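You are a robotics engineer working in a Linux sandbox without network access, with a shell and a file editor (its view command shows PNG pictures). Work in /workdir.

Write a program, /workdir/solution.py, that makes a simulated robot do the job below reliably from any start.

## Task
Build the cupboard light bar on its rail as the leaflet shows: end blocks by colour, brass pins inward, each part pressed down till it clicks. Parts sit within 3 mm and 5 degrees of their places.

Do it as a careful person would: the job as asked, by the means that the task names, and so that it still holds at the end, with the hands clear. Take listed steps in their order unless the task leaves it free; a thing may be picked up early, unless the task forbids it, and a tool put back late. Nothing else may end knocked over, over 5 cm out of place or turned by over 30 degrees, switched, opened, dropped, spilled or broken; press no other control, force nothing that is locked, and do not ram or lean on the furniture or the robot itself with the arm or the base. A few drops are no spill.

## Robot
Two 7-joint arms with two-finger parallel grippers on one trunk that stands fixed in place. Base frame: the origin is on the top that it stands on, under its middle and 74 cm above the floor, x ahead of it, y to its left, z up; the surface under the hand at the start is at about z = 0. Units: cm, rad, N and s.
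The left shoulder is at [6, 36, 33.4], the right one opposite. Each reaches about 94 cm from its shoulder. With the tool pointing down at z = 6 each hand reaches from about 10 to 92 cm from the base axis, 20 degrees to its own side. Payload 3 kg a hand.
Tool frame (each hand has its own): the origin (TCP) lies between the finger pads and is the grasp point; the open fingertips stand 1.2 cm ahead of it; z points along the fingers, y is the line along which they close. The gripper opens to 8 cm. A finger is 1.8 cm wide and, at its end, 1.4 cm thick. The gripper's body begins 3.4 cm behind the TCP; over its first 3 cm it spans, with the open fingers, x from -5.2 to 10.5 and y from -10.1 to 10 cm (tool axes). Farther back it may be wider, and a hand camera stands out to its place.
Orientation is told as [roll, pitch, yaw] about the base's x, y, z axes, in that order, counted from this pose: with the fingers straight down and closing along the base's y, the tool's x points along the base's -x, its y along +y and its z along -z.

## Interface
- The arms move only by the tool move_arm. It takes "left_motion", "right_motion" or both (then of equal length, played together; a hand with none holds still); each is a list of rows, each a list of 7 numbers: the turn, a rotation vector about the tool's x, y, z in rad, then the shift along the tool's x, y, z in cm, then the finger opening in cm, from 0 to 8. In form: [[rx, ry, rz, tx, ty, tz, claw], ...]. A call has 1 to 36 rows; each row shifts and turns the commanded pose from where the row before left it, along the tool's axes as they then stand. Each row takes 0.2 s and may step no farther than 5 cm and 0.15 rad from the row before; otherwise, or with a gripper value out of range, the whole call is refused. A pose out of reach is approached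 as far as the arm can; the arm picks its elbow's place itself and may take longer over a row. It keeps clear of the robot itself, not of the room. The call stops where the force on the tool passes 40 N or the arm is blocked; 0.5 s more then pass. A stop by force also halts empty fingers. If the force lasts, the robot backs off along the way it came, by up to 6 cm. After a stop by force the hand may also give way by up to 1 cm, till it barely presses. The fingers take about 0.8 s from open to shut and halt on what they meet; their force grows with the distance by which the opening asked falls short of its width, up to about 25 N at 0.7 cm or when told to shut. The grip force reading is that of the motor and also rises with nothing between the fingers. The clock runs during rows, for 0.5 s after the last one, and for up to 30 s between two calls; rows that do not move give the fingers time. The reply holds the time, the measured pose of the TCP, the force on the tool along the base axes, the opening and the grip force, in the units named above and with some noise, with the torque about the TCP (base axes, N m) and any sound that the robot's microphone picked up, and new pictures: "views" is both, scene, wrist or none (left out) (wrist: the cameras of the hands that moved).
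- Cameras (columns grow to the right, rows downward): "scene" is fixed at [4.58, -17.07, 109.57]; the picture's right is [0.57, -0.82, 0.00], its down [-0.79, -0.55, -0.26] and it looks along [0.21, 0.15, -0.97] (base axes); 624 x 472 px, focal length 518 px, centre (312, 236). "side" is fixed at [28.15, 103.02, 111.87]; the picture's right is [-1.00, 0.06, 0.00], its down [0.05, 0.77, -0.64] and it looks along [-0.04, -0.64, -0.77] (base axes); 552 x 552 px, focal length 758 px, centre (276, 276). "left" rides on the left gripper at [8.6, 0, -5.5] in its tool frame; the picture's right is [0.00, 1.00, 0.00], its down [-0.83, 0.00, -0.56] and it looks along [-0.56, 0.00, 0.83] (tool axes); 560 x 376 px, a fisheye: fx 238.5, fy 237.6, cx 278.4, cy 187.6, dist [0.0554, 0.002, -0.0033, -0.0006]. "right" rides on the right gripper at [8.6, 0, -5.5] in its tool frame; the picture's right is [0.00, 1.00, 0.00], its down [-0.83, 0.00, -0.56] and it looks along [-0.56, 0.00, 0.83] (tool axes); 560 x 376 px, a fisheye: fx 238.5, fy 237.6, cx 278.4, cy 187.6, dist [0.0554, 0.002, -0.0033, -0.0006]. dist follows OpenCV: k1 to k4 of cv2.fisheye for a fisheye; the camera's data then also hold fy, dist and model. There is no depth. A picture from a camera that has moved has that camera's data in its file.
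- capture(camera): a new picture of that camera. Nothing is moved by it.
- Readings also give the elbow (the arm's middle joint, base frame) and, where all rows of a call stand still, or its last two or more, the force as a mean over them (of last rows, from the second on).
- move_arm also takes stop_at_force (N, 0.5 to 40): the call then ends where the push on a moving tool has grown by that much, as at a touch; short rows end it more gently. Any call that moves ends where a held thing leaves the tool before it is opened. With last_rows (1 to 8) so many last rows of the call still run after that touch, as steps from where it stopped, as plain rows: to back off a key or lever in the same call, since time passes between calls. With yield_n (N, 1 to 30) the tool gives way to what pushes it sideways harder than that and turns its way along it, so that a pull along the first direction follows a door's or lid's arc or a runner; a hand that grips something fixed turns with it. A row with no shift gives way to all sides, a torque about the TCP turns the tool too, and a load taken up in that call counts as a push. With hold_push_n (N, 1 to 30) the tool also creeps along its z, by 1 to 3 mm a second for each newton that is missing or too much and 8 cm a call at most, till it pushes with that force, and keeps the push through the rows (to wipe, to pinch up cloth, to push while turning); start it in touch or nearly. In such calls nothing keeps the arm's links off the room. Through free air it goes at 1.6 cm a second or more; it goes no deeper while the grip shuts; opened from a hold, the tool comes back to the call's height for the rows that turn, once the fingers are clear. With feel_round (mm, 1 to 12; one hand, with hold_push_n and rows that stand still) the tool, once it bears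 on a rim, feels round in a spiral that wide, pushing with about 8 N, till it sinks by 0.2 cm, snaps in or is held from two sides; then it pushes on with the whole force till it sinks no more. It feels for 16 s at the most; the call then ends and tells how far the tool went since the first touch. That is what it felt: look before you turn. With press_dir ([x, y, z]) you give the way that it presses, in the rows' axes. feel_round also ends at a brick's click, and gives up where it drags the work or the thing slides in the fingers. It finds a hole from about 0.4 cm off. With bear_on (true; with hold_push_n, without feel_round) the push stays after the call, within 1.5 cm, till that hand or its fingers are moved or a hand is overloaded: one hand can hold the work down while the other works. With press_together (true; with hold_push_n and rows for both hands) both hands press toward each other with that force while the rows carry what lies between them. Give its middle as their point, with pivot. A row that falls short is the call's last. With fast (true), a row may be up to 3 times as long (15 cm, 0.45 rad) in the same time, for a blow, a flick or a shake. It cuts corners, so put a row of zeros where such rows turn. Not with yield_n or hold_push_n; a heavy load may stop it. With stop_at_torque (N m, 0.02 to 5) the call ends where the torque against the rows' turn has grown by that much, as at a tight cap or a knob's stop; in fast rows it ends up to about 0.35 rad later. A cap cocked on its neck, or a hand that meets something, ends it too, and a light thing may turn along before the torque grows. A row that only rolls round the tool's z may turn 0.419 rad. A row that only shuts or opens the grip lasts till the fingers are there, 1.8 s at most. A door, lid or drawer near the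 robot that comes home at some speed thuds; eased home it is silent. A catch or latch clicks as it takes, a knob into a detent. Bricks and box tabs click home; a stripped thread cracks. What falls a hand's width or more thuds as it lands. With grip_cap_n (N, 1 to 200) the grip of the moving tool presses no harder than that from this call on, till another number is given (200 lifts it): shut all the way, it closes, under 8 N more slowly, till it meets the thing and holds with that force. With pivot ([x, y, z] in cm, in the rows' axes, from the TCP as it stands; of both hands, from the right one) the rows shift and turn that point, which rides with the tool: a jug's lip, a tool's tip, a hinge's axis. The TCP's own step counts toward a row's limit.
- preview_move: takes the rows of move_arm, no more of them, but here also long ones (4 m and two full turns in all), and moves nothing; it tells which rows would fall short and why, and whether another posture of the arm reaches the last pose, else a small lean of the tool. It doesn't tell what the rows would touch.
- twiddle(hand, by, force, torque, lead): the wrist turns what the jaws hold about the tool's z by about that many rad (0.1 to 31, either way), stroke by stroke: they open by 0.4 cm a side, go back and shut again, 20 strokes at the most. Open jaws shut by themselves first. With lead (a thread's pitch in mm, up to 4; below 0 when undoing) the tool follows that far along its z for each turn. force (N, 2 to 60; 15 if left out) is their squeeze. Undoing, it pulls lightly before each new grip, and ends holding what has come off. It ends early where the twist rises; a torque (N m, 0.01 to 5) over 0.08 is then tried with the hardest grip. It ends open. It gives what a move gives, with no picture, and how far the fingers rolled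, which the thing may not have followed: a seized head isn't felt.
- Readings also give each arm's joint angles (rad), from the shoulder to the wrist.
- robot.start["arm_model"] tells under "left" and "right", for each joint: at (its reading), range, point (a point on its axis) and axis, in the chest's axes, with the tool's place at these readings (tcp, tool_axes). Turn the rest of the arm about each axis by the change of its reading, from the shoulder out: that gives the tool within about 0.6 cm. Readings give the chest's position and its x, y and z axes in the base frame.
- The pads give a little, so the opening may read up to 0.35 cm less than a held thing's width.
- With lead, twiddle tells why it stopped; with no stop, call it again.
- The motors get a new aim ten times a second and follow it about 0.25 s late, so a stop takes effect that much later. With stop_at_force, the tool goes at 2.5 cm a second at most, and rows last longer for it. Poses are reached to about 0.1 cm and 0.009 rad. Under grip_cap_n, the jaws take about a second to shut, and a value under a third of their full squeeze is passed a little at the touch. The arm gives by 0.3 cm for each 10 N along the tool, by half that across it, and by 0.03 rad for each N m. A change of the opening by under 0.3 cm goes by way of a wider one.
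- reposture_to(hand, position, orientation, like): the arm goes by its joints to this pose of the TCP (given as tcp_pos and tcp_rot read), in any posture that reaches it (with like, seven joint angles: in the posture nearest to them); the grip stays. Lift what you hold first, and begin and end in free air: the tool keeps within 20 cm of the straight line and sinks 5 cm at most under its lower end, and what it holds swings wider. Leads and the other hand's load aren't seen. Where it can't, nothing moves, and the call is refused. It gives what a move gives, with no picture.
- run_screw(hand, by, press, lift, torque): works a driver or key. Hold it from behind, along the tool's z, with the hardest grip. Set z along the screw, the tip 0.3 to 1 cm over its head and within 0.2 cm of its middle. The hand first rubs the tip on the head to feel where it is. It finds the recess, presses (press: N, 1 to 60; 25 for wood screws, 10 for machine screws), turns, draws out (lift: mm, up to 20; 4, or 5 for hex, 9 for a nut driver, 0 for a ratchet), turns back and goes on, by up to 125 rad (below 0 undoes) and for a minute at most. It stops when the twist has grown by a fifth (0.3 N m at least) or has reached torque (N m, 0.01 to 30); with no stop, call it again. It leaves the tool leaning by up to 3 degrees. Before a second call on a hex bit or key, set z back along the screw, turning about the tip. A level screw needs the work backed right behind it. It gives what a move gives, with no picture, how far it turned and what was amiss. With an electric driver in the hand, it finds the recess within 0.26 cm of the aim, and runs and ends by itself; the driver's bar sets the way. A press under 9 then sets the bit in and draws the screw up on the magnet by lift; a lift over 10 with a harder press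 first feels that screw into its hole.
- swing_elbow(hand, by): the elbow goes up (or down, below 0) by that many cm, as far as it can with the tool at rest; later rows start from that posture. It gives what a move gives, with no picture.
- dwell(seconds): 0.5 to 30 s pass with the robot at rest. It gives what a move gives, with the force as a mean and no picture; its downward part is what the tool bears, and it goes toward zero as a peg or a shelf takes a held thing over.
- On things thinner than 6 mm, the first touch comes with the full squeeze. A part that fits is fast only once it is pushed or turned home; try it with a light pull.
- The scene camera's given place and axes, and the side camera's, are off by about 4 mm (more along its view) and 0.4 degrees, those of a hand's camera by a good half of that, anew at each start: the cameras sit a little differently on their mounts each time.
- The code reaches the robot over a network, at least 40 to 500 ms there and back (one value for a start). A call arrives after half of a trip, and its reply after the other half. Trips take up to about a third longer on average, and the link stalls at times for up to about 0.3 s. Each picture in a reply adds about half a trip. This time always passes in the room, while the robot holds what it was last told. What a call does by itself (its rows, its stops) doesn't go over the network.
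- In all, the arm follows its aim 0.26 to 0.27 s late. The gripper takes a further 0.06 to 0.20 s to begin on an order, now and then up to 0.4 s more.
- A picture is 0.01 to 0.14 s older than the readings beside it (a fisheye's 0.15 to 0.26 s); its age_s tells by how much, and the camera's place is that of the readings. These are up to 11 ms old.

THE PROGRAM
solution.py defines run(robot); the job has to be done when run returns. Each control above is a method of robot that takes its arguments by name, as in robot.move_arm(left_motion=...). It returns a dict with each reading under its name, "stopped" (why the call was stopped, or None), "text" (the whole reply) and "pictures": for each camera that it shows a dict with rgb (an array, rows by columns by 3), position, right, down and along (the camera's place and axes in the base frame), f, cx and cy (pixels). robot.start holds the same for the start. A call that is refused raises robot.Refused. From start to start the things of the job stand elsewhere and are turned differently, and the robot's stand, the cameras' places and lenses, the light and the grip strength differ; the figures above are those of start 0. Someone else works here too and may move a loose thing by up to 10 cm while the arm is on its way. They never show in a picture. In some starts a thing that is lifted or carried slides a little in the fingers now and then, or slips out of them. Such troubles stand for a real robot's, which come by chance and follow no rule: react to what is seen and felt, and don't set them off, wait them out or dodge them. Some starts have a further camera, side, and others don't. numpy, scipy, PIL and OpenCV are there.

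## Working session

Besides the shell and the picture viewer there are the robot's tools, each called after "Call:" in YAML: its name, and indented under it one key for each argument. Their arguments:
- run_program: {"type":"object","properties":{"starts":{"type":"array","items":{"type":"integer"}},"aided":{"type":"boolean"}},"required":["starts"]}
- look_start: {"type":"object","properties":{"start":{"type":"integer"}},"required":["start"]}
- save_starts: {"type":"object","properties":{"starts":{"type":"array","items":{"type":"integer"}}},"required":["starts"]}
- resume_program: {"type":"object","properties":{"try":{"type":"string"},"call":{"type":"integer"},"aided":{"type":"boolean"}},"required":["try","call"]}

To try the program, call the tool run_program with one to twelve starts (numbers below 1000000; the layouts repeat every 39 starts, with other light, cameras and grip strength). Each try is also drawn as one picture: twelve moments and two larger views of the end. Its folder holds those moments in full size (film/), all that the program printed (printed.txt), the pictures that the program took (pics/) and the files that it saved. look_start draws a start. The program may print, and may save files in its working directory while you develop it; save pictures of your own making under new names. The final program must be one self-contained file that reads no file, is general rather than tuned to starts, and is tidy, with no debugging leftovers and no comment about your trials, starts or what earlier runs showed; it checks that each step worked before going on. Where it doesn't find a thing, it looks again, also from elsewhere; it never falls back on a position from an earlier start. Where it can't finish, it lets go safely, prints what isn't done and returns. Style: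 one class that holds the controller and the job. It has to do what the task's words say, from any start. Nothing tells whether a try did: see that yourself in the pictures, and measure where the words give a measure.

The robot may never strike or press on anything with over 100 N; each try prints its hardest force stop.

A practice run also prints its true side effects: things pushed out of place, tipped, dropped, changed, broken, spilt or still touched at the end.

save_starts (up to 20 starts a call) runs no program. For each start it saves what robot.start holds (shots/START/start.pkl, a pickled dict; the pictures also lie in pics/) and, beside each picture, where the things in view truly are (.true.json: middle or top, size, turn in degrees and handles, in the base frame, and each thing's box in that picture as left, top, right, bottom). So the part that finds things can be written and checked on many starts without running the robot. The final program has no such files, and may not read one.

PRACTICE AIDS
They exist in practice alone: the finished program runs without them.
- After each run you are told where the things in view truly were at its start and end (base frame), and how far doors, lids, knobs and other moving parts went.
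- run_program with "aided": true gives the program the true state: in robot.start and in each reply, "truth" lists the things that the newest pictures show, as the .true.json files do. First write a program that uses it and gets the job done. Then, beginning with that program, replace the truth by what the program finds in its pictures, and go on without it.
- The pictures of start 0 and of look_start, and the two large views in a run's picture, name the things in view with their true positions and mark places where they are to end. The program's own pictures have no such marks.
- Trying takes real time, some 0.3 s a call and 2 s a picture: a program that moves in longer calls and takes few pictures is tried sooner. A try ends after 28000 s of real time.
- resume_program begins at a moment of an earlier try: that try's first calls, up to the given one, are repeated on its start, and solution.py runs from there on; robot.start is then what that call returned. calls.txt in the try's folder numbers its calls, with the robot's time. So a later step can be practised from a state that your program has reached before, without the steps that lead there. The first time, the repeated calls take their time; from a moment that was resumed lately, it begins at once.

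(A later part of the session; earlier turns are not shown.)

Call:
run_program:
  starts: [1068,1069,1070,1071,1072,1073,1074,1075,1076,1077]

```text
start 1068: the program ran to its end; ended at 1110 s after 703 calls; force stops 0; side effects: none; picture: runs/060_start1068/film.png
truly, at the start (base frame, cm): light rail middle [28.5, 15.5, 0.6], turned -90.0 degrees; lamp module middle [22.1, 36.3, 1.1], turned 102.0 degrees; lamp module middle [40.6, 27.9, 1.1], turned -107.0 degrees; lamp module middle [38.3, 8.1, 1.1], turned 16.0 degrees; lamp module middle [34.5, -2.6, 1.1], turned -96.0 degrees; power block middle [42.8, 48.0, 1.1], turned 44.0 degrees; sensor block middle [27.7, -13.1, 1.1], turned 11.0 degrees; link piece middle [50.4, 45.4, 0.7], turned -155.0 degrees; link piece middle [43.3, 36.2, 0.7], turned -57.0 degrees; link piece middle [21.0, 15.0, 0.7], turned 2.0 degrees; link piece middle [52.3, -9.2, 0.7], turned -140.0 degrees; link piece middle [36.8, 39.3, 0.7], turned 1.0 degrees; opal cover middle [19.9, 6.3, 1.2], turned -114.0 degrees; opal cover middle [40.8, 17.5, 1.2], turned -31.0 degrees; opal cover middle [42.7, -8.9, 1.2], turned -178.0 degrees; opal cover middle [41.4, -0.2, 1.2], turned -96.0 degrees
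truly, at the end (base frame, cm): light rail middle [28.5, 15.3, 0.6], turned -90.0 degrees; lamp module middle [28.5, 30.3, 1.6], turned 90.0 degrees; lamp module middle [28.5, 20.3, 1.6], turned -90.0 degrees; lamp module middle [28.5, 10.3, 1.6], turned 90.0 degrees; lamp module middle [28.5, 0.3, 1.6], turned -90.0 degrees; power block middle [28.5, 37.4, 1.6], turned -90.0 degrees; sensor block middle [28.5, -6.8, 1.6], turned -90.0 degrees; link piece middle [28.5, 25.3, 2.6], turned -90.0 degrees; link piece middle [28.5, 15.3, 2.6], turned -90.0 degrees; link piece middle [28.5, -4.7, 2.6], turned 90.0 degrees; link piece middle [28.5, 5.3, 2.6], turned -90.0 degrees; link piece middle [28.5, 35.3, 2.6], turned -90.0 degrees; opal cover middle [28.5, 30.3, 1.7], turned -89.0 degrees; opal cover middle [28.5, 20.3, 1.7], turned 90.0 degrees; opal cover middle [28.5, 10.3, 1.7], turned 90.0 degrees; opal cover middle [28.5, 0.3, 1.7], turned -90.0 degrees
Setback: the link is not where it was.
The cover did not click in at 5 cm along the rail.
The cover did not click in at -5 cm along the rail.
The cover did not click in at 5 cm along the rail.
The cover did not click in at 15 cm along the rail.
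The light bar is built.

start 1069: the program ran to its end; ended at 1731 s after 1017 calls; force stops 0; side effects: none; picture: runs/060_start1069/film.png
truly, at the start (base frame, cm): light rail middle [20.5, 5.0, 0.6], turned 88.0 degrees; lamp module middle [37.3, 40.7, 1.1], turned 91.0 degrees; lamp module middle [43.8, 31.6, 1.1], turned 98.0 degrees; lamp module middle [30.4, 12.2, 1.1], turned -104.0 degrees; lamp module middle [34.3, -13.7, 1.1], turned -92.0 degrees; power block middle [47.2, 21.5, 1.1], turned 90.0 degrees; sensor block middle [42.3, -11.8, 1.1], turned -22.0 degrees; link piece middle [59.8, 34.3, 0.7], turned -116.0 degrees; link piece middle [17.4, 34.0, 0.7], turned 178.0 degrees; link piece middle [41.6, -18.0, 0.7], turned -11.0 degrees; link piece middle [41.6, -24.7, 0.7], turned 3.0 degrees; link piece middle [31.1, 36.4, 0.7], turned 168.0 degrees; opal cover middle [31.3, 23.9, 1.2], turned -105.0 degrees; opal cover middle [41.6, 10.9, 1.2], turned 36.0 degrees; opal cover middle [40.3, 1.8, 1.2], turned 15.0 degrees; opal cover middle [52.8, -18.8, 1.2], turned 174.0 degrees
truly, at the end (base frame, cm): light rail middle [22.6, 2.1, 0.6], turned 87.0 degrees; lamp module middle [21.9, -12.9, 1.6], turned -93.0 degrees; lamp module middle [22.3, -2.9, 1.6], turned 87.0 degrees; lamp module middle [23.2, 17.1, 1.6], turned -93.0 degrees; lamp module middle [22.8, 7.1, 1.6], turned 87.0 degrees; power block middle [21.6, -20.0, 1.6], turned 87.0 degrees; sensor block middle [23.6, 24.2, 1.6], turned 88.0 degrees; link piece middle [23.0, 12.1, 2.6], turned 87.0 degrees; link piece middle [21.7, -17.9, 2.6], turned -93.0 degrees; link piece middle [22.6, 2.1, 2.6], turned -93.0 degrees; link piece middle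 [22.1, -7.9, 2.6], turned 87.0 degrees; link piece middle [23.5, 22.1, 2.6], turned 87.0 degrees; opal cover middle [21.9, -12.9, 1.7], turned -93.0 degrees; opal cover middle [22.3, -2.9, 1.7], turned 87.0 degrees; opal cover middle [22.8, 7.1, 1.7], turned 87.0 degrees; opal cover middle [23.2, 17.1, 1.7], turned 88.0 degrees
Setback: the lamp is not where it was.
Setback: there is no way to the next part.
Setback: the link has shifted in the hand.
The cover did not click in at -5 cm along the rail.
The cover did not click in at -15 cm along the rail.
The cover did not click in at 15 cm along the rail.
The light bar is built.

start 1070: the program ran to its end; ended at 1172 s after 738 calls; force stops 0; side effects: none; picture: runs/060_start1070/film.png
truly, at the start (base frame, cm): light rail middle [28.5, 5.5, 0.6], turned -90.0 degrees; lamp module middle [35.7, 23.6, 1.1], turned -90.0 degrees; lamp module middle [39.8, 6.9, 1.1], turned -90.0 degrees; lamp module middle [16.6, 20.0, 1.1], turned -136.0 degrees; lamp module middle [42.9, -21.7, 1.1], turned -159.0 degrees; power block middle [32.7, 38.4, 1.1], turned 174.0 degrees; sensor block middle [18.8, -27.9, 1.1], turned -91.0 degrees; link piece middle [47.4, 31.2, 0.7], turned 179.0 degrees; link piece middle [34.0, -3.8, 0.7], turned 100.0 degrees; link piece middle [51.5, -27.5, 0.7], turned -71.0 degrees; link piece middle [43.6, -14.8, 0.7], turned 36.0 degrees; link piece middle [26.4, 37.9, 0.7], turned -46.0 degrees; opal cover middle [45.6, 25.3, 1.2], turned 36.0 degrees; opal cover middle [54.4, 40.7, 1.2], turned 39.0 degrees; opal cover middle [16.1, -4.1, 1.2], turned -138.0 degrees; opal cover middle [40.5, -6.9, 1.2], turned 11.0 degrees
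truly, at the end (base frame, cm): light rail middle [28.7, 5.1, 0.6], turned -90.0 degrees; lamp module middle [28.6, 0.1, 1.6], turned -90.0 degrees; lamp module middle [28.6, -9.9, 1.6], turned -90.0 degrees; lamp module middle [28.7, 20.1, 1.6], turned -90.0 degrees; lamp module middle [28.7, 10.1, 1.6], turned -90.0 degrees; power block middle [28.7, 27.2, 1.6], turned -90.0 degrees; sensor block middle [28.6, -17.0, 1.6], turned -90.0 degrees; link piece middle [28.7, 25.1, 2.6], turned -90.0 degrees; link piece middle [28.6, -4.9, 2.6], turned 90.0 degrees; link piece middle [28.7, 5.1, 2.6], turned -90.0 degrees; link piece middle [28.6, -14.9, 2.6], turned 90.0 degrees; link piece middle [28.7, 15.1, 2.6], turned -90.0 degrees; opal cover middle [28.7, 20.1, 1.7], turned 90.0 degrees; opal cover middle [28.7, 10.1, 1.7], turned -90.0 degrees; opal cover middle [28.6, 0.1, 1.7], turned -90.0 degrees; opal cover middle [28.6, -9.9, 1.7], turned 90.0 degrees
Setback: the sensor block is not where it was.
The cover did not click in at 5 cm along the rail.
The cover did not click in at -5 cm along the rail.
The cover did not click in at -15 cm along the rail.
The light bar is built.

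start 1071: the program ran to its end; ended at 1142 s after 606 calls; force stops 0; side effects: none; picture: runs/060_start1071/film.png
truly, at the start (base frame, cm): light rail middle [29.3, 7.7, 0.6], turned -89.0 degrees; lamp module middle [48.8, 41.1, 1.1], turned -143.0 degrees; lamp module middle [20.4, 17.4, 1.1], turned 46.0 degrees; lamp module middle [35.8, 7.9, 1.1], turned -93.0 degrees; lamp module middle [35.9, -12.0, 1.1], turned -82.0 degrees; power block middle [35.9, 34.4, 1.1], turned 79.0 degrees; sensor block middle [28.4, -24.6, 1.1], turned 92.0 degrees; link piece middle [35.8, 24.6, 0.7], turned -121.0 degrees; link piece middle [13.6, 26.7, 0.7], turned 58.0 degrees; link piece middle [55.7, -19.1, 0.7], turned -62.0 degrees; link piece middle [50.0, -17.6, 0.7], turned -167.0 degrees; link piece middle [37.7, 15.7, 0.7], turned -174.0 degrees; opal cover middle [42.4, 24.0, 1.2], turned 89.0 degrees; opal cover middle [16.5, 5.8, 1.2], turned -54.0 degrees; opal cover middle [43.9, -3.6, 1.2], turned -117.0 degrees; opal cover middle [38.5, -22.0, 1.2], turned -7.0 degrees
truly, at the end (base frame, cm): light rail middle [29.4, 7.7, 0.6], turned -89.0 degrees; lamp module middle [29.1, 22.7, 1.6], turned -89.0 degrees; lamp module middle [29.3, 12.7, 1.6], turned 91.0 degrees; lamp module middle [29.5, 2.7, 1.6], turned -89.0 degrees; lamp module middle [29.8, -7.3, 1.6], turned -89.0 degrees; power block middle [28.9, 29.7, 1.6], turned -89.0 degrees; sensor block middle [29.9, -14.4, 1.6], turned -89.0 degrees; link piece middle [29.2, 17.7, 2.6], turned -89.0 degrees; link piece middle [28.9, 27.6, 2.6], turned 91.0 degrees; link piece middle [29.9, -12.3, 2.6], turned -89.0 degrees; link piece middle [29.6, -2.3, 2.6],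 turned -89.0 degrees; link piece middle [29.4, 7.7, 2.6], turned -89.0 degrees; opal cover middle [29.1, 22.7, 1.7], turned 91.0 degrees; opal cover middle [29.3, 12.7, 1.7], turned -88.0 degrees; opal cover middle [29.5, 2.7, 1.7], turned -89.0 degrees; opal cover middle [29.8, -7.3, 1.7], turned -89.0 degrees
The light bar is built.

start 1072: the program ran to its end; ended at 1225 s after 676 calls; force stops 0; side effects: none; picture: runs/060_start1072/film.png
truly, at the start (base frame, cm): light rail middle [28.3, 10.1, 0.6], turned -90.0 degrees; lamp module middle [21.6, 37.8, 1.1], turned -84.0 degrees; lamp module middle [35.6, 23.1, 1.1], turned -97.0 degrees; lamp module middle [18.1, 1.3, 1.1], turned 72.0 degrees; lamp module middle [36.1, -1.8, 1.1], turned 55.0 degrees; power block middle [39.2, 46.8, 1.1], turned 87.0 degrees; sensor block middle [40.5, -12.3, 1.1], turned 74.0 degrees; link piece middle [21.6, 28.4, 0.7], turned 95.0 degrees; link piece middle [45.8, 42.3, 0.7], turned 105.0 degrees; link piece middle [52.1, -18.6, 0.7], turned 165.0 degrees; link piece middle [36.4, -19.4, 0.7], turned -110.0 degrees; link piece middle [33.9, 46.9, 0.7], turned 168.0 degrees; opal cover middle [44.4, 34.7, 1.2], turned 23.0 degrees; opal cover middle [42.8, 23.4, 1.2], turned 59.0 degrees; opal cover middle [35.3, 8.8, 1.2], turned -76.0 degrees; opal cover middle [46.0, -1.0, 1.2], turned -69.0 degrees
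truly, at the end (base frame, cm): light rail middle [28.1, 9.7, 0.6], turned -90.0 degrees; lamp module middle [28.3, 24.7, 1.6], turned -91.0 degrees; lamp module middle [28.1, 4.7, 1.6], turned -90.0 degrees; lamp module middle [28.2, 14.7, 1.6], turned 90.0 degrees; lamp module middle [28.0, -5.3, 1.6], turned 89.0 degrees; power block middle [28.3, 31.8, 1.6], turned -91.0 degrees; sensor block middle [28.0, -12.4, 1.6], turned -91.0 degrees; link piece middle [28.2, 19.7, 2.6], turned 89.0 degrees; link piece middle [28.1, 9.7, 2.6], turned 89.0 degrees; link piece middle [28.1, -0.3, 2.6], turned 90.0 degrees; link piece middle [28.0, -10.3, 2.6], turned -91.0 degrees; link piece middle [28.3, 29.7, 2.6], turned 89.0 degrees; opal cover middle [28.3, 24.7, 1.7], turned -90.0 degrees; opal cover middle [28.2, 14.7, 1.7], turned 90.0 degrees; opal cover middle [28.1, 4.7, 1.7], turned -90.0 degrees; opal cover middle [28.0, -5.3, 1.7], turned -90.0 degrees
The cover did not click in at 15 cm along the rail.
The cover did not click in at 15 cm along the rail.
The light bar is built.

start 1073: the program ran to its end; ended at 1051 s after 559 calls; force stops 0; side effects: none; picture: runs/060_start1073/film.png
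truly, at the start (base frame, cm): light rail middle [30.6, 7.1, 0.6], turned -90.0 degrees; lamp module middle [48.2, 29.0, 1.1], turned -112.0 degrees; lamp module middle [37.4, 11.0, 1.1], turned -88.0 degrees; lamp module middle [36.9, -2.1, 1.1], turned -102.0 degrees; lamp module middle [36.5, -16.1, 1.1], turned -90.0 degrees; power block middle [45.5, 40.9, 1.1], turned -163.0 degrees; sensor block middle [23.4, -16.8, 1.1], turned -24.0 degrees; link piece middle [44.7, 14.3, 0.7], turned 73.0 degrees; link piece middle [23.7, 10.9, 0.7], turned -27.0 degrees; link piece middle [46.0, -22.8, 0.7], turned 71.0 degrees; link piece middle [55.2, -28.5, 0.7], turned -135.0 degrees; link piece middle [44.8, 20.2, 0.7], turned 59.0 degrees; opal cover middle [13.5, 21.9, 1.2], turned 46.0 degrees; opal cover middle [44.6, -10.3, 1.2], turned 122.0 degrees; opal cover middle [45.4, 5.8, 1.2], turned -78.0 degrees; opal cover middle [19.3, -3.2, 1.2], turned 145.0 degrees
truly, at the end (base frame, cm): light rail middle [30.6, 6.9, 0.6], turned -90.0 degrees; lamp module middle [30.7, 21.9, 1.6], turned -90.0 degrees; lamp module middle [30.6, 1.9, 1.6], turned -90.0 degrees; lamp module middle [30.5, -8.1, 1.6], turned -90.0 degrees; lamp module middle [30.6, 11.9, 1.6], turned -90.0 degrees; power block middle [30.7, 29.0, 1.6], turned -90.0 degrees; sensor block middle [30.5, -15.2, 1.6], turned -90.0 degrees; link piece middle [30.7, 26.9, 2.6], turned 90.0 degrees; link piece middle [30.6, 6.9, 2.6], turned -90.0 degrees; link piece middle [30.5, -13.1, 2.6], turned 90.0 degrees; link piece middle [30.7, 16.9, 2.6], turned -90.0 degrees; link piece middle [30.6, -3.1, 2.6], turned 90.0 degrees; opal cover middle [30.7, 21.9, 1.7], turned 89.0 degrees; opal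 cover middle [30.6, 11.9, 1.7], turned 90.0 degrees; opal cover middle [30.6, 1.9, 1.7], turned -90.0 degrees; opal cover middle [30.5, -8.1, 1.7], turned 90.0 degrees
The cover did not click in at 5 cm along the rail.
The cover did not click in at -5 cm along the rail.
The cover did not click in at -15 cm along the rail.
The cover did not click in at 5 cm along the rail.
The light bar is built.

start 1074: the program ran to its end; ended at 985 s after 564 calls; force stops 0; side effects: none; picture: runs/060_start1074/film.png
truly, at the start (base frame, cm): light rail middle [28.5, 5.5, 0.6], turned -90.0 degrees; lamp module middle [14.2, 7.7, 1.1], turned 59.0 degrees; lamp module middle [36.4, 22.4, 1.1], turned -87.0 degrees; lamp module middle [35.1, 1.3, 1.1], turned -98.0 degrees; lamp module middle [34.8, -16.7, 1.1], turned -87.0 degrees; power block middle [34.9, 32.7, 1.1], turned 18.0 degrees; sensor block middle [37.7, -25.6, 1.1], turned -18.0 degrees; link piece middle [52.2, 36.0, 0.7], turned -155.0 degrees; link piece middle [42.8, 32.9, 0.7], turned 167.0 degrees; link piece middle [44.8, -21.0, 0.7], turned -34.0 degrees; link piece middle [39.8, -19.5, 0.7], turned -19.0 degrees; link piece middle [40.6, 39.9, 0.7], turned 132.0 degrees; opal cover middle [46.6, 23.1, 1.2], turned -107.0 degrees; opal cover middle [44.8, 13.8, 1.2], turned -124.0 degrees; opal cover middle [42.4, 1.1, 1.2], turned -115.0 degrees; opal cover middle [42.8, -8.8, 1.2], turned 48.0 degrees
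truly, at the end (base frame, cm): light rail middle [28.6, 5.4, 0.6], turned -90.0 degrees; lamp module middle [28.7, 20.4, 1.6], turned 90.0 degrees; lamp module middle [28.6, 10.4, 1.6], turned -90.0 degrees; lamp module middle [28.6, 0.4, 1.6], turned -90.0 degrees; lamp module middle [28.6, -9.6, 1.6], turned -90.0 degrees; power block middle [28.7, 27.5, 1.6], turned -90.0 degrees; sensor block middle [28.6, -16.7, 1.6], turned -90.0 degrees; link piece middle [28.7, 25.4, 2.6], turned -91.0 degrees; link piece middle [28.6, 5.4, 2.6], turned 90.0 degrees; link piece middle [28.6, -14.6, 2.6], turned -90.0 degrees; link piece middle [28.6, -4.6, 2.6], turned -90.0 degrees; link piece middle [28.6, 15.4, 2.6], turned 90.0 degrees; opal cover middle [28.7, 20.4, 1.7], turned -90.0 degrees; opal cover middle [28.6, 10.4, 1.7], turned -90.0 degrees; opal cover middle [28.6, 0.4, 1.7], turned -90.0 degrees; opal cover middle [28.6, -9.6, 1.7], turned 90.0 degrees
Setback: the lamp is not where it was.
The cover did not click in at 5 cm along the rail.
The cover did not click in at -5 cm along the rail.
The cover did not click in at -15 cm along the rail.
The light bar is built.

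start 1075: the program ran to its end; ended at 1282 s after 673 calls; force stops 0; side effects: none; picture: runs/060_start1075/film.png
truly, at the start (base frame, cm): light rail middle [28.5, 5.5, 0.6], turned -90.0 degrees; lamp module middle [55.5, 36.9, 1.1], turned 38.0 degrees; lamp module middle [36.9, 10.5, 1.1], turned 81.0 degrees; lamp module middle [19.2, 0.7, 1.1], turned -152.0 degrees; lamp module middle [34.0, -12.3, 1.1], turned -87.0 degrees; power block middle [33.8, 38.9, 1.1], turned -62.0 degrees; sensor block middle [33.9, -25.0, 1.1], turned -112.0 degrees; link piece middle [23.4, 11.5, 0.7], turned 90.0 degrees; link piece middle [20.4, 25.3, 0.7], turned -99.0 degrees; link piece middle [43.4, -19.2, 0.7], turned 4.0 degrees; link piece middle [16.7, -17.7, 0.7], turned 142.0 degrees; link piece middle [24.7, 35.9, 0.7], turned 150.0 degrees; opal cover middle [42.0, 28.5, 1.2], turned -156.0 degrees; opal cover middle [45.6, 11.4, 1.2], turned -106.0 degrees; opal cover middle [39.6, -0.2, 1.2], turned -53.0 degrees; opal cover middle [43.2, -11.6, 1.2], turned 179.0 degrees
truly, at the end (base frame, cm): light rail middle [28.7, 6.2, 0.6], turned -90.0 degrees; lamp module middle [28.7, -8.8, 1.6], turned -90.0 degrees; lamp module middle [28.7, 21.2, 1.6], turned 90.0 degrees; lamp module middle [28.7, 11.2, 1.6], turned -90.0 degrees; lamp module middle [28.7, 1.2, 1.6], turned -90.0 degrees; power block middle [28.7, 28.3, 1.6], turned -89.0 degrees; sensor block middle [28.7, -15.9, 1.6], turned -90.0 degrees; link piece middle [28.7, 6.2, 2.6], turned 90.0 degrees; link piece middle [28.7, 16.2, 2.6], turned -90.0 degrees; link piece middle [28.7, -3.8, 2.6], turned -90.0 degrees; link piece middle [28.7, -13.8, 2.6],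 turned 90.0 degrees; link piece middle [28.7, 26.2, 2.6], turned 90.0 degrees; opal cover middle [28.7, 21.2, 1.7], turned -90.0 degrees; opal cover middle [28.7, 11.2, 1.7], turned -90.0 degrees; opal cover middle [28.7, 1.2, 1.7], turned -90.0 degrees; opal cover middle [28.7, -8.8, 1.7], turned -90.0 degrees
Setback: the link is not where it was.
The light bar is built.

start 1076: the program ran to its end; ended at 1602 s after 915 calls; force stops 0; side effects: none; picture: runs/060_start1076/film.png
truly, at the start (base frame, cm): light rail middle [19.6, 20.1, 0.6], turned -90.0 degrees; lamp module middle [46.4, 40.2, 1.1], turned -173.0 degrees; lamp module middle [27.1, 53.3, 1.1], turned 169.0 degrees; lamp module middle [27.1, 9.8, 1.1], turned -98.0 degrees; lamp module middle [25.0, -6.2, 1.1], turned -90.0 degrees; power block middle [36.7, 28.0, 1.1], turned -164.0 degrees; sensor block middle [35.2, -15.1, 1.1], turned 170.0 degrees; link piece middle [41.7, 48.1, 0.7], turned -112.0 degrees; link piece middle [29.6, 35.6, 0.7], turned -176.0 degrees; link piece middle [7.5, -11.4, 0.7], turned -134.0 degrees; link piece middle [33.5, -9.0, 0.7], turned -121.0 degrees; link piece middle [26.2, 43.3, 0.7], turned -16.0 degrees; opal cover middle [27.8, 26.5, 1.2], turned 22.0 degrees; opal cover middle [8.9, 24.3, 1.2], turned -1.0 degrees; opal cover middle [33.9, 6.8, 1.2], turned -109.0 degrees; opal cover middle [34.6, -3.0, 1.2], turned -177.0 degrees
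truly, at the end (base frame, cm): light rail middle [23.9, 19.6, 0.6], turned -104.0 degrees; lamp module middle [25.1, 24.5, 1.6], turned -104.0 degrees; lamp module middle [27.5, 34.2, 1.6], turned -104.0 degrees; lamp module middle [22.7, 14.8, 1.6], turned -104.0 degrees; lamp module middle [20.3, 5.1, 1.6], turned -104.0 degrees; power block middle [29.3, 41.1, 1.6], turned -104.0 degrees; sensor block middle [18.6, -1.8, 1.6], turned -104.0 degrees; link piece middle [28.7, 39.0, 2.6], turned -104.0 degrees; link piece middle [21.5, 9.9, 2.6], turned -104.0 degrees; link piece middle [26.3, 29.3, 2.6], turned -104.0 degrees; link piece middle [19.1, 0.2, 2.6], turned -104.0 degrees; link piece middle [23.9, 19.6, 2.6], turned -104.0 degrees; opal cover middle [27.5, 34.2, 1.7], turned 76.0 degrees; opal cover middle [25.1, 24.5, 1.7], turned -104.0 degrees; opal cover middle [22.7, 14.8, 1.7], turned -104.0 degrees; opal cover middle [20.3, 5.1, 1.7], turned -104.0 degrees
The cover did not click in at 5 cm along the rail.
The cover did not click in at -5 cm along the rail.
The light bar is built.

start 1077: the program ran to its end; ended at 1220 s after 762 calls; force stops 0; side effects: none; picture: runs/060_start1077/film.png
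truly, at the start (base frame, cm): light rail middle [28.5, 5.5, 0.6], turned -90.0 degrees; lamp module middle [16.9, 20.4, 1.1], turned 115.0 degrees; lamp module middle [38.7, 13.3, 1.1], turned -174.0 degrees; lamp module middle [20.6, 1.4, 1.1], turned -126.0 degrees; lamp module middle [39.6, -18.5, 1.1], turned -90.0 degrees; power block middle [24.6, 36.5, 1.1], turned -170.0 degrees; sensor block middle [18.3, -26.3, 1.1], turned -20.0 degrees; link piece middle [54.5, 43.6, 0.7], turned 53.0 degrees; link piece middle [43.8, -6.8, 0.7], turned 104.0 degrees; link piece middle [20.8, -12.5, 0.7], turned -165.0 degrees; link piece middle [47.1, -25.4, 0.7], turned -36.0 degrees; link piece middle [18.3, 12.6, 0.7], turned 169.0 degrees; opal cover middle [37.0, 30.9, 1.2], turned -97.0 degrees; opal cover middle [51.0, 32.6, 1.2], turned -37.0 degrees; opal cover middle [37.4, 5.7, 1.2], turned -135.0 degrees; opal cover middle [36.7, -7.5, 1.2], turned -52.0 degrees
truly, at the end (base frame, cm): light rail middle [28.6, 5.4, 0.6], turned -89.0 degrees; lamp module middle [28.4, 20.4, 1.6], turned 91.0 degrees; lamp module middle [28.5, 10.4, 1.6], turned -89.0 degrees; lamp module middle [28.7, 0.4, 1.6], turned -89.0 degrees; lamp module middle [28.9, -9.6, 1.6], turned -89.0 degrees; power block middle [28.3, 27.5, 1.6], turned -89.0 degrees; sensor block middle [29.0, -16.7, 1.6], turned -89.0 degrees; link piece middle [28.3, 25.4, 2.6], turned -89.0 degrees; link piece middle [28.5, 15.4, 2.6], turned 91.0 degrees; link piece middle [28.9, -14.6, 2.6], turned -89.0 degrees; link piece middle [28.8, -4.6, 2.6], turned -89.0 degrees; link piece middle [28.6, 5.4, 2.6], turned 91.0 degrees; opal cover middle [28.4, 20.4, 1.7], turned -89.0 degrees; opal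 cover middle [28.5, 10.4, 1.7], turned -89.0 degrees; opal cover middle [28.7, 0.4, 1.7], turned -89.0 degrees; opal cover middle [28.9, -9.6, 1.7], turned -89.0 degrees
Setback: the link is not in the hand.
The cover did not click in at -5 cm along the rail.
The cover did not click in at -15 cm along the rail.
The light bar is built.
```

View /workdir/runs/060_start1076/film.png

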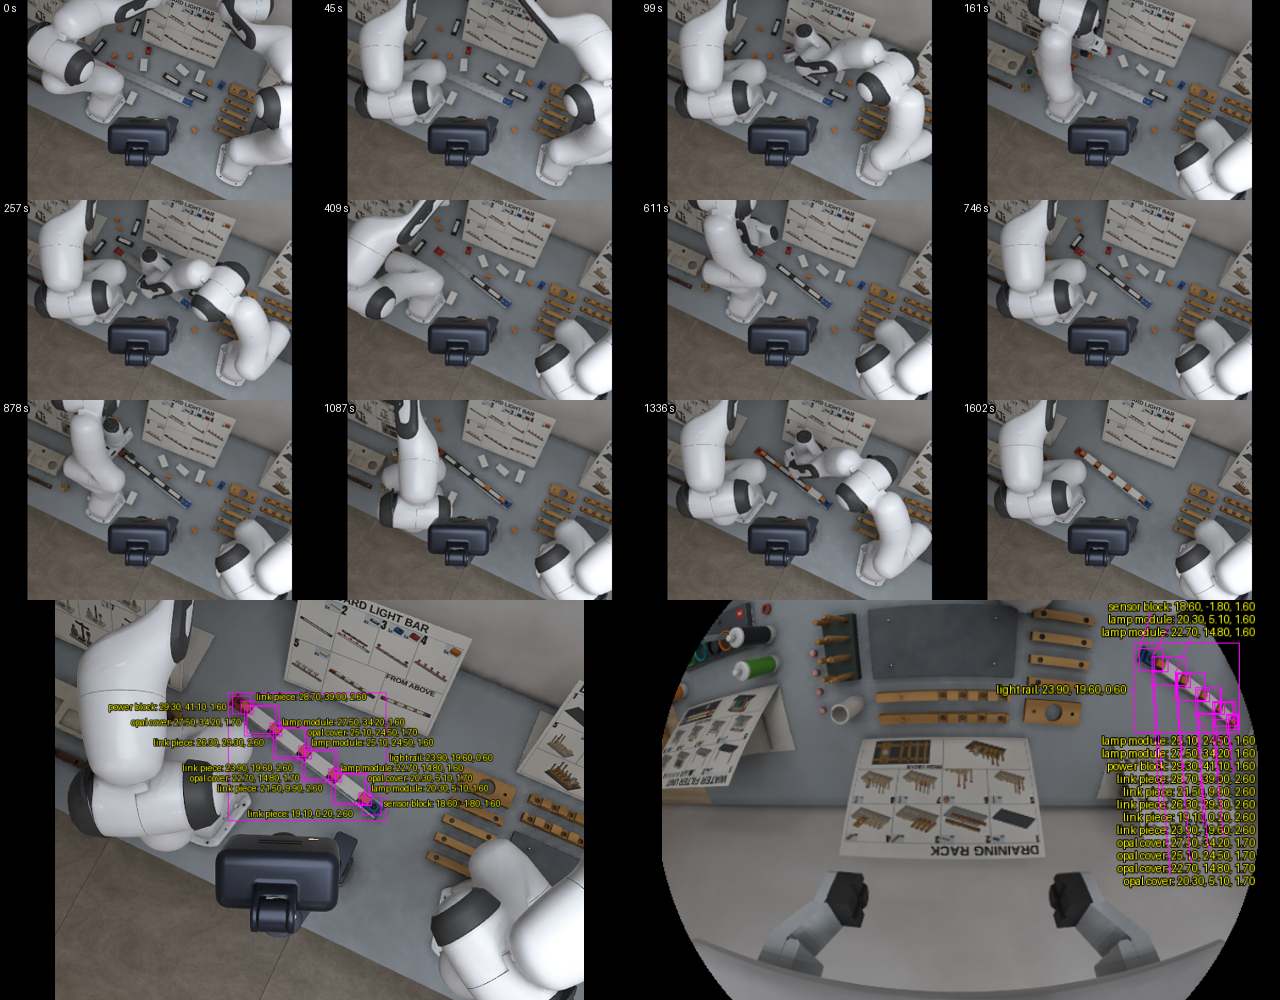

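View /workdir/runs/060_start1077/film.png

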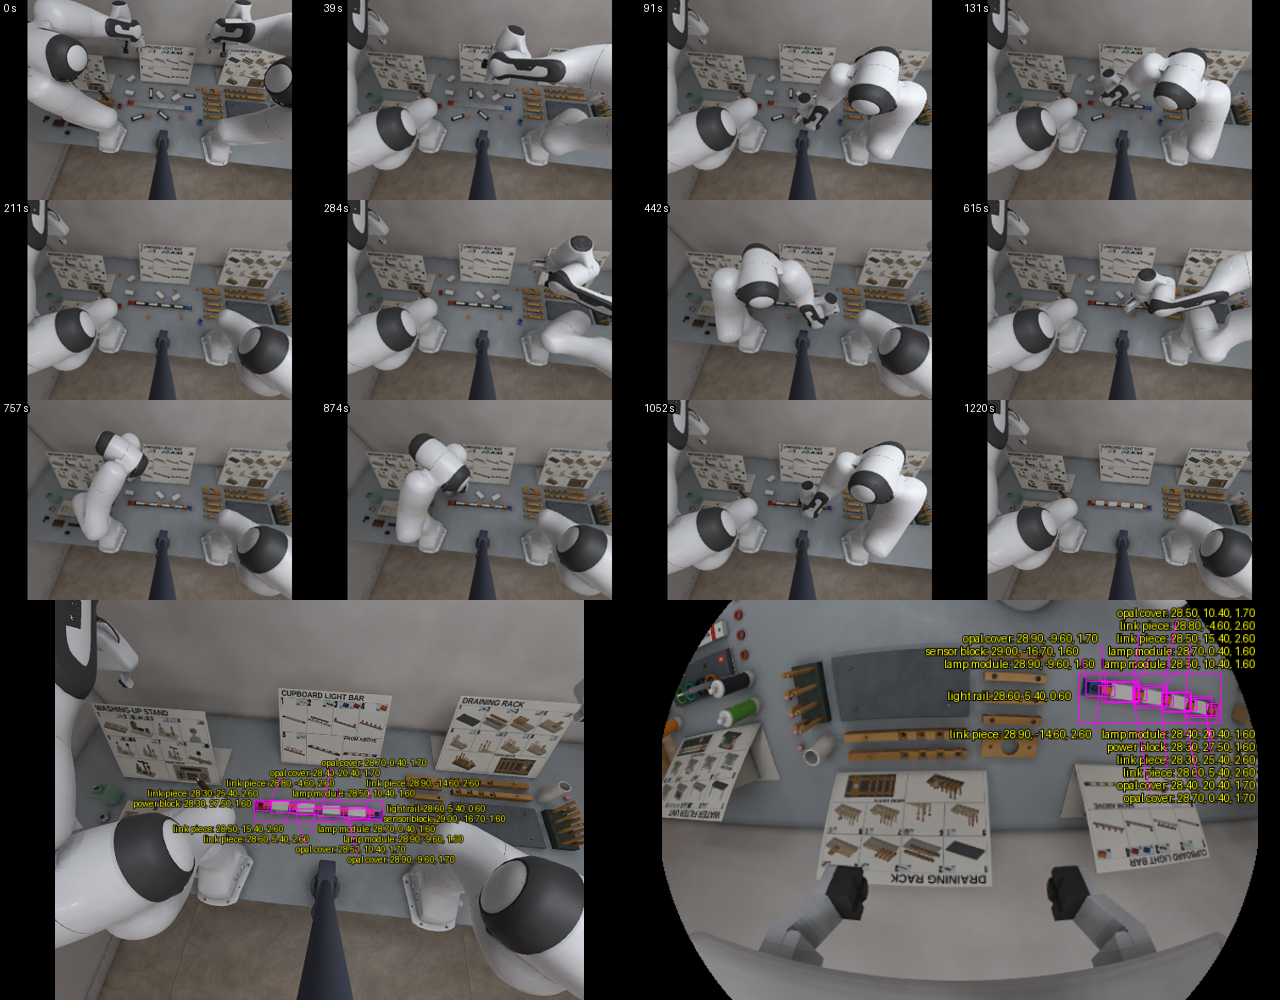

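```bash
cd /workdir; md5sum solution.py runs/060_start1077/solution.py; grep -c "^class " solution.py; cat runs/060_start*/printed.txt | sed 's/at -*[0-9]* cm.*//' | sort | uniq -c; grep -l "cover did not" runs/060_start*/printed.txt | wc -l
```

```text
5a2f5a3860af8c7e915abce44f62788f  solution.py
5a2f5a3860af8c7e915abce44f62788f  runs/060_start1077/solution.py
1
      2 Setback: the lamp is not where it was.
      1 Setback: the link has shifted in the hand.
      1 Setback: the link is not in the hand.
      2 Setback: the link is not where it was.
      1 Setback: the sensor block is not where it was.
      1 Setback: there is no way to the next part.
     23 The cover did not click in 
     10 The light bar is built.
8
```

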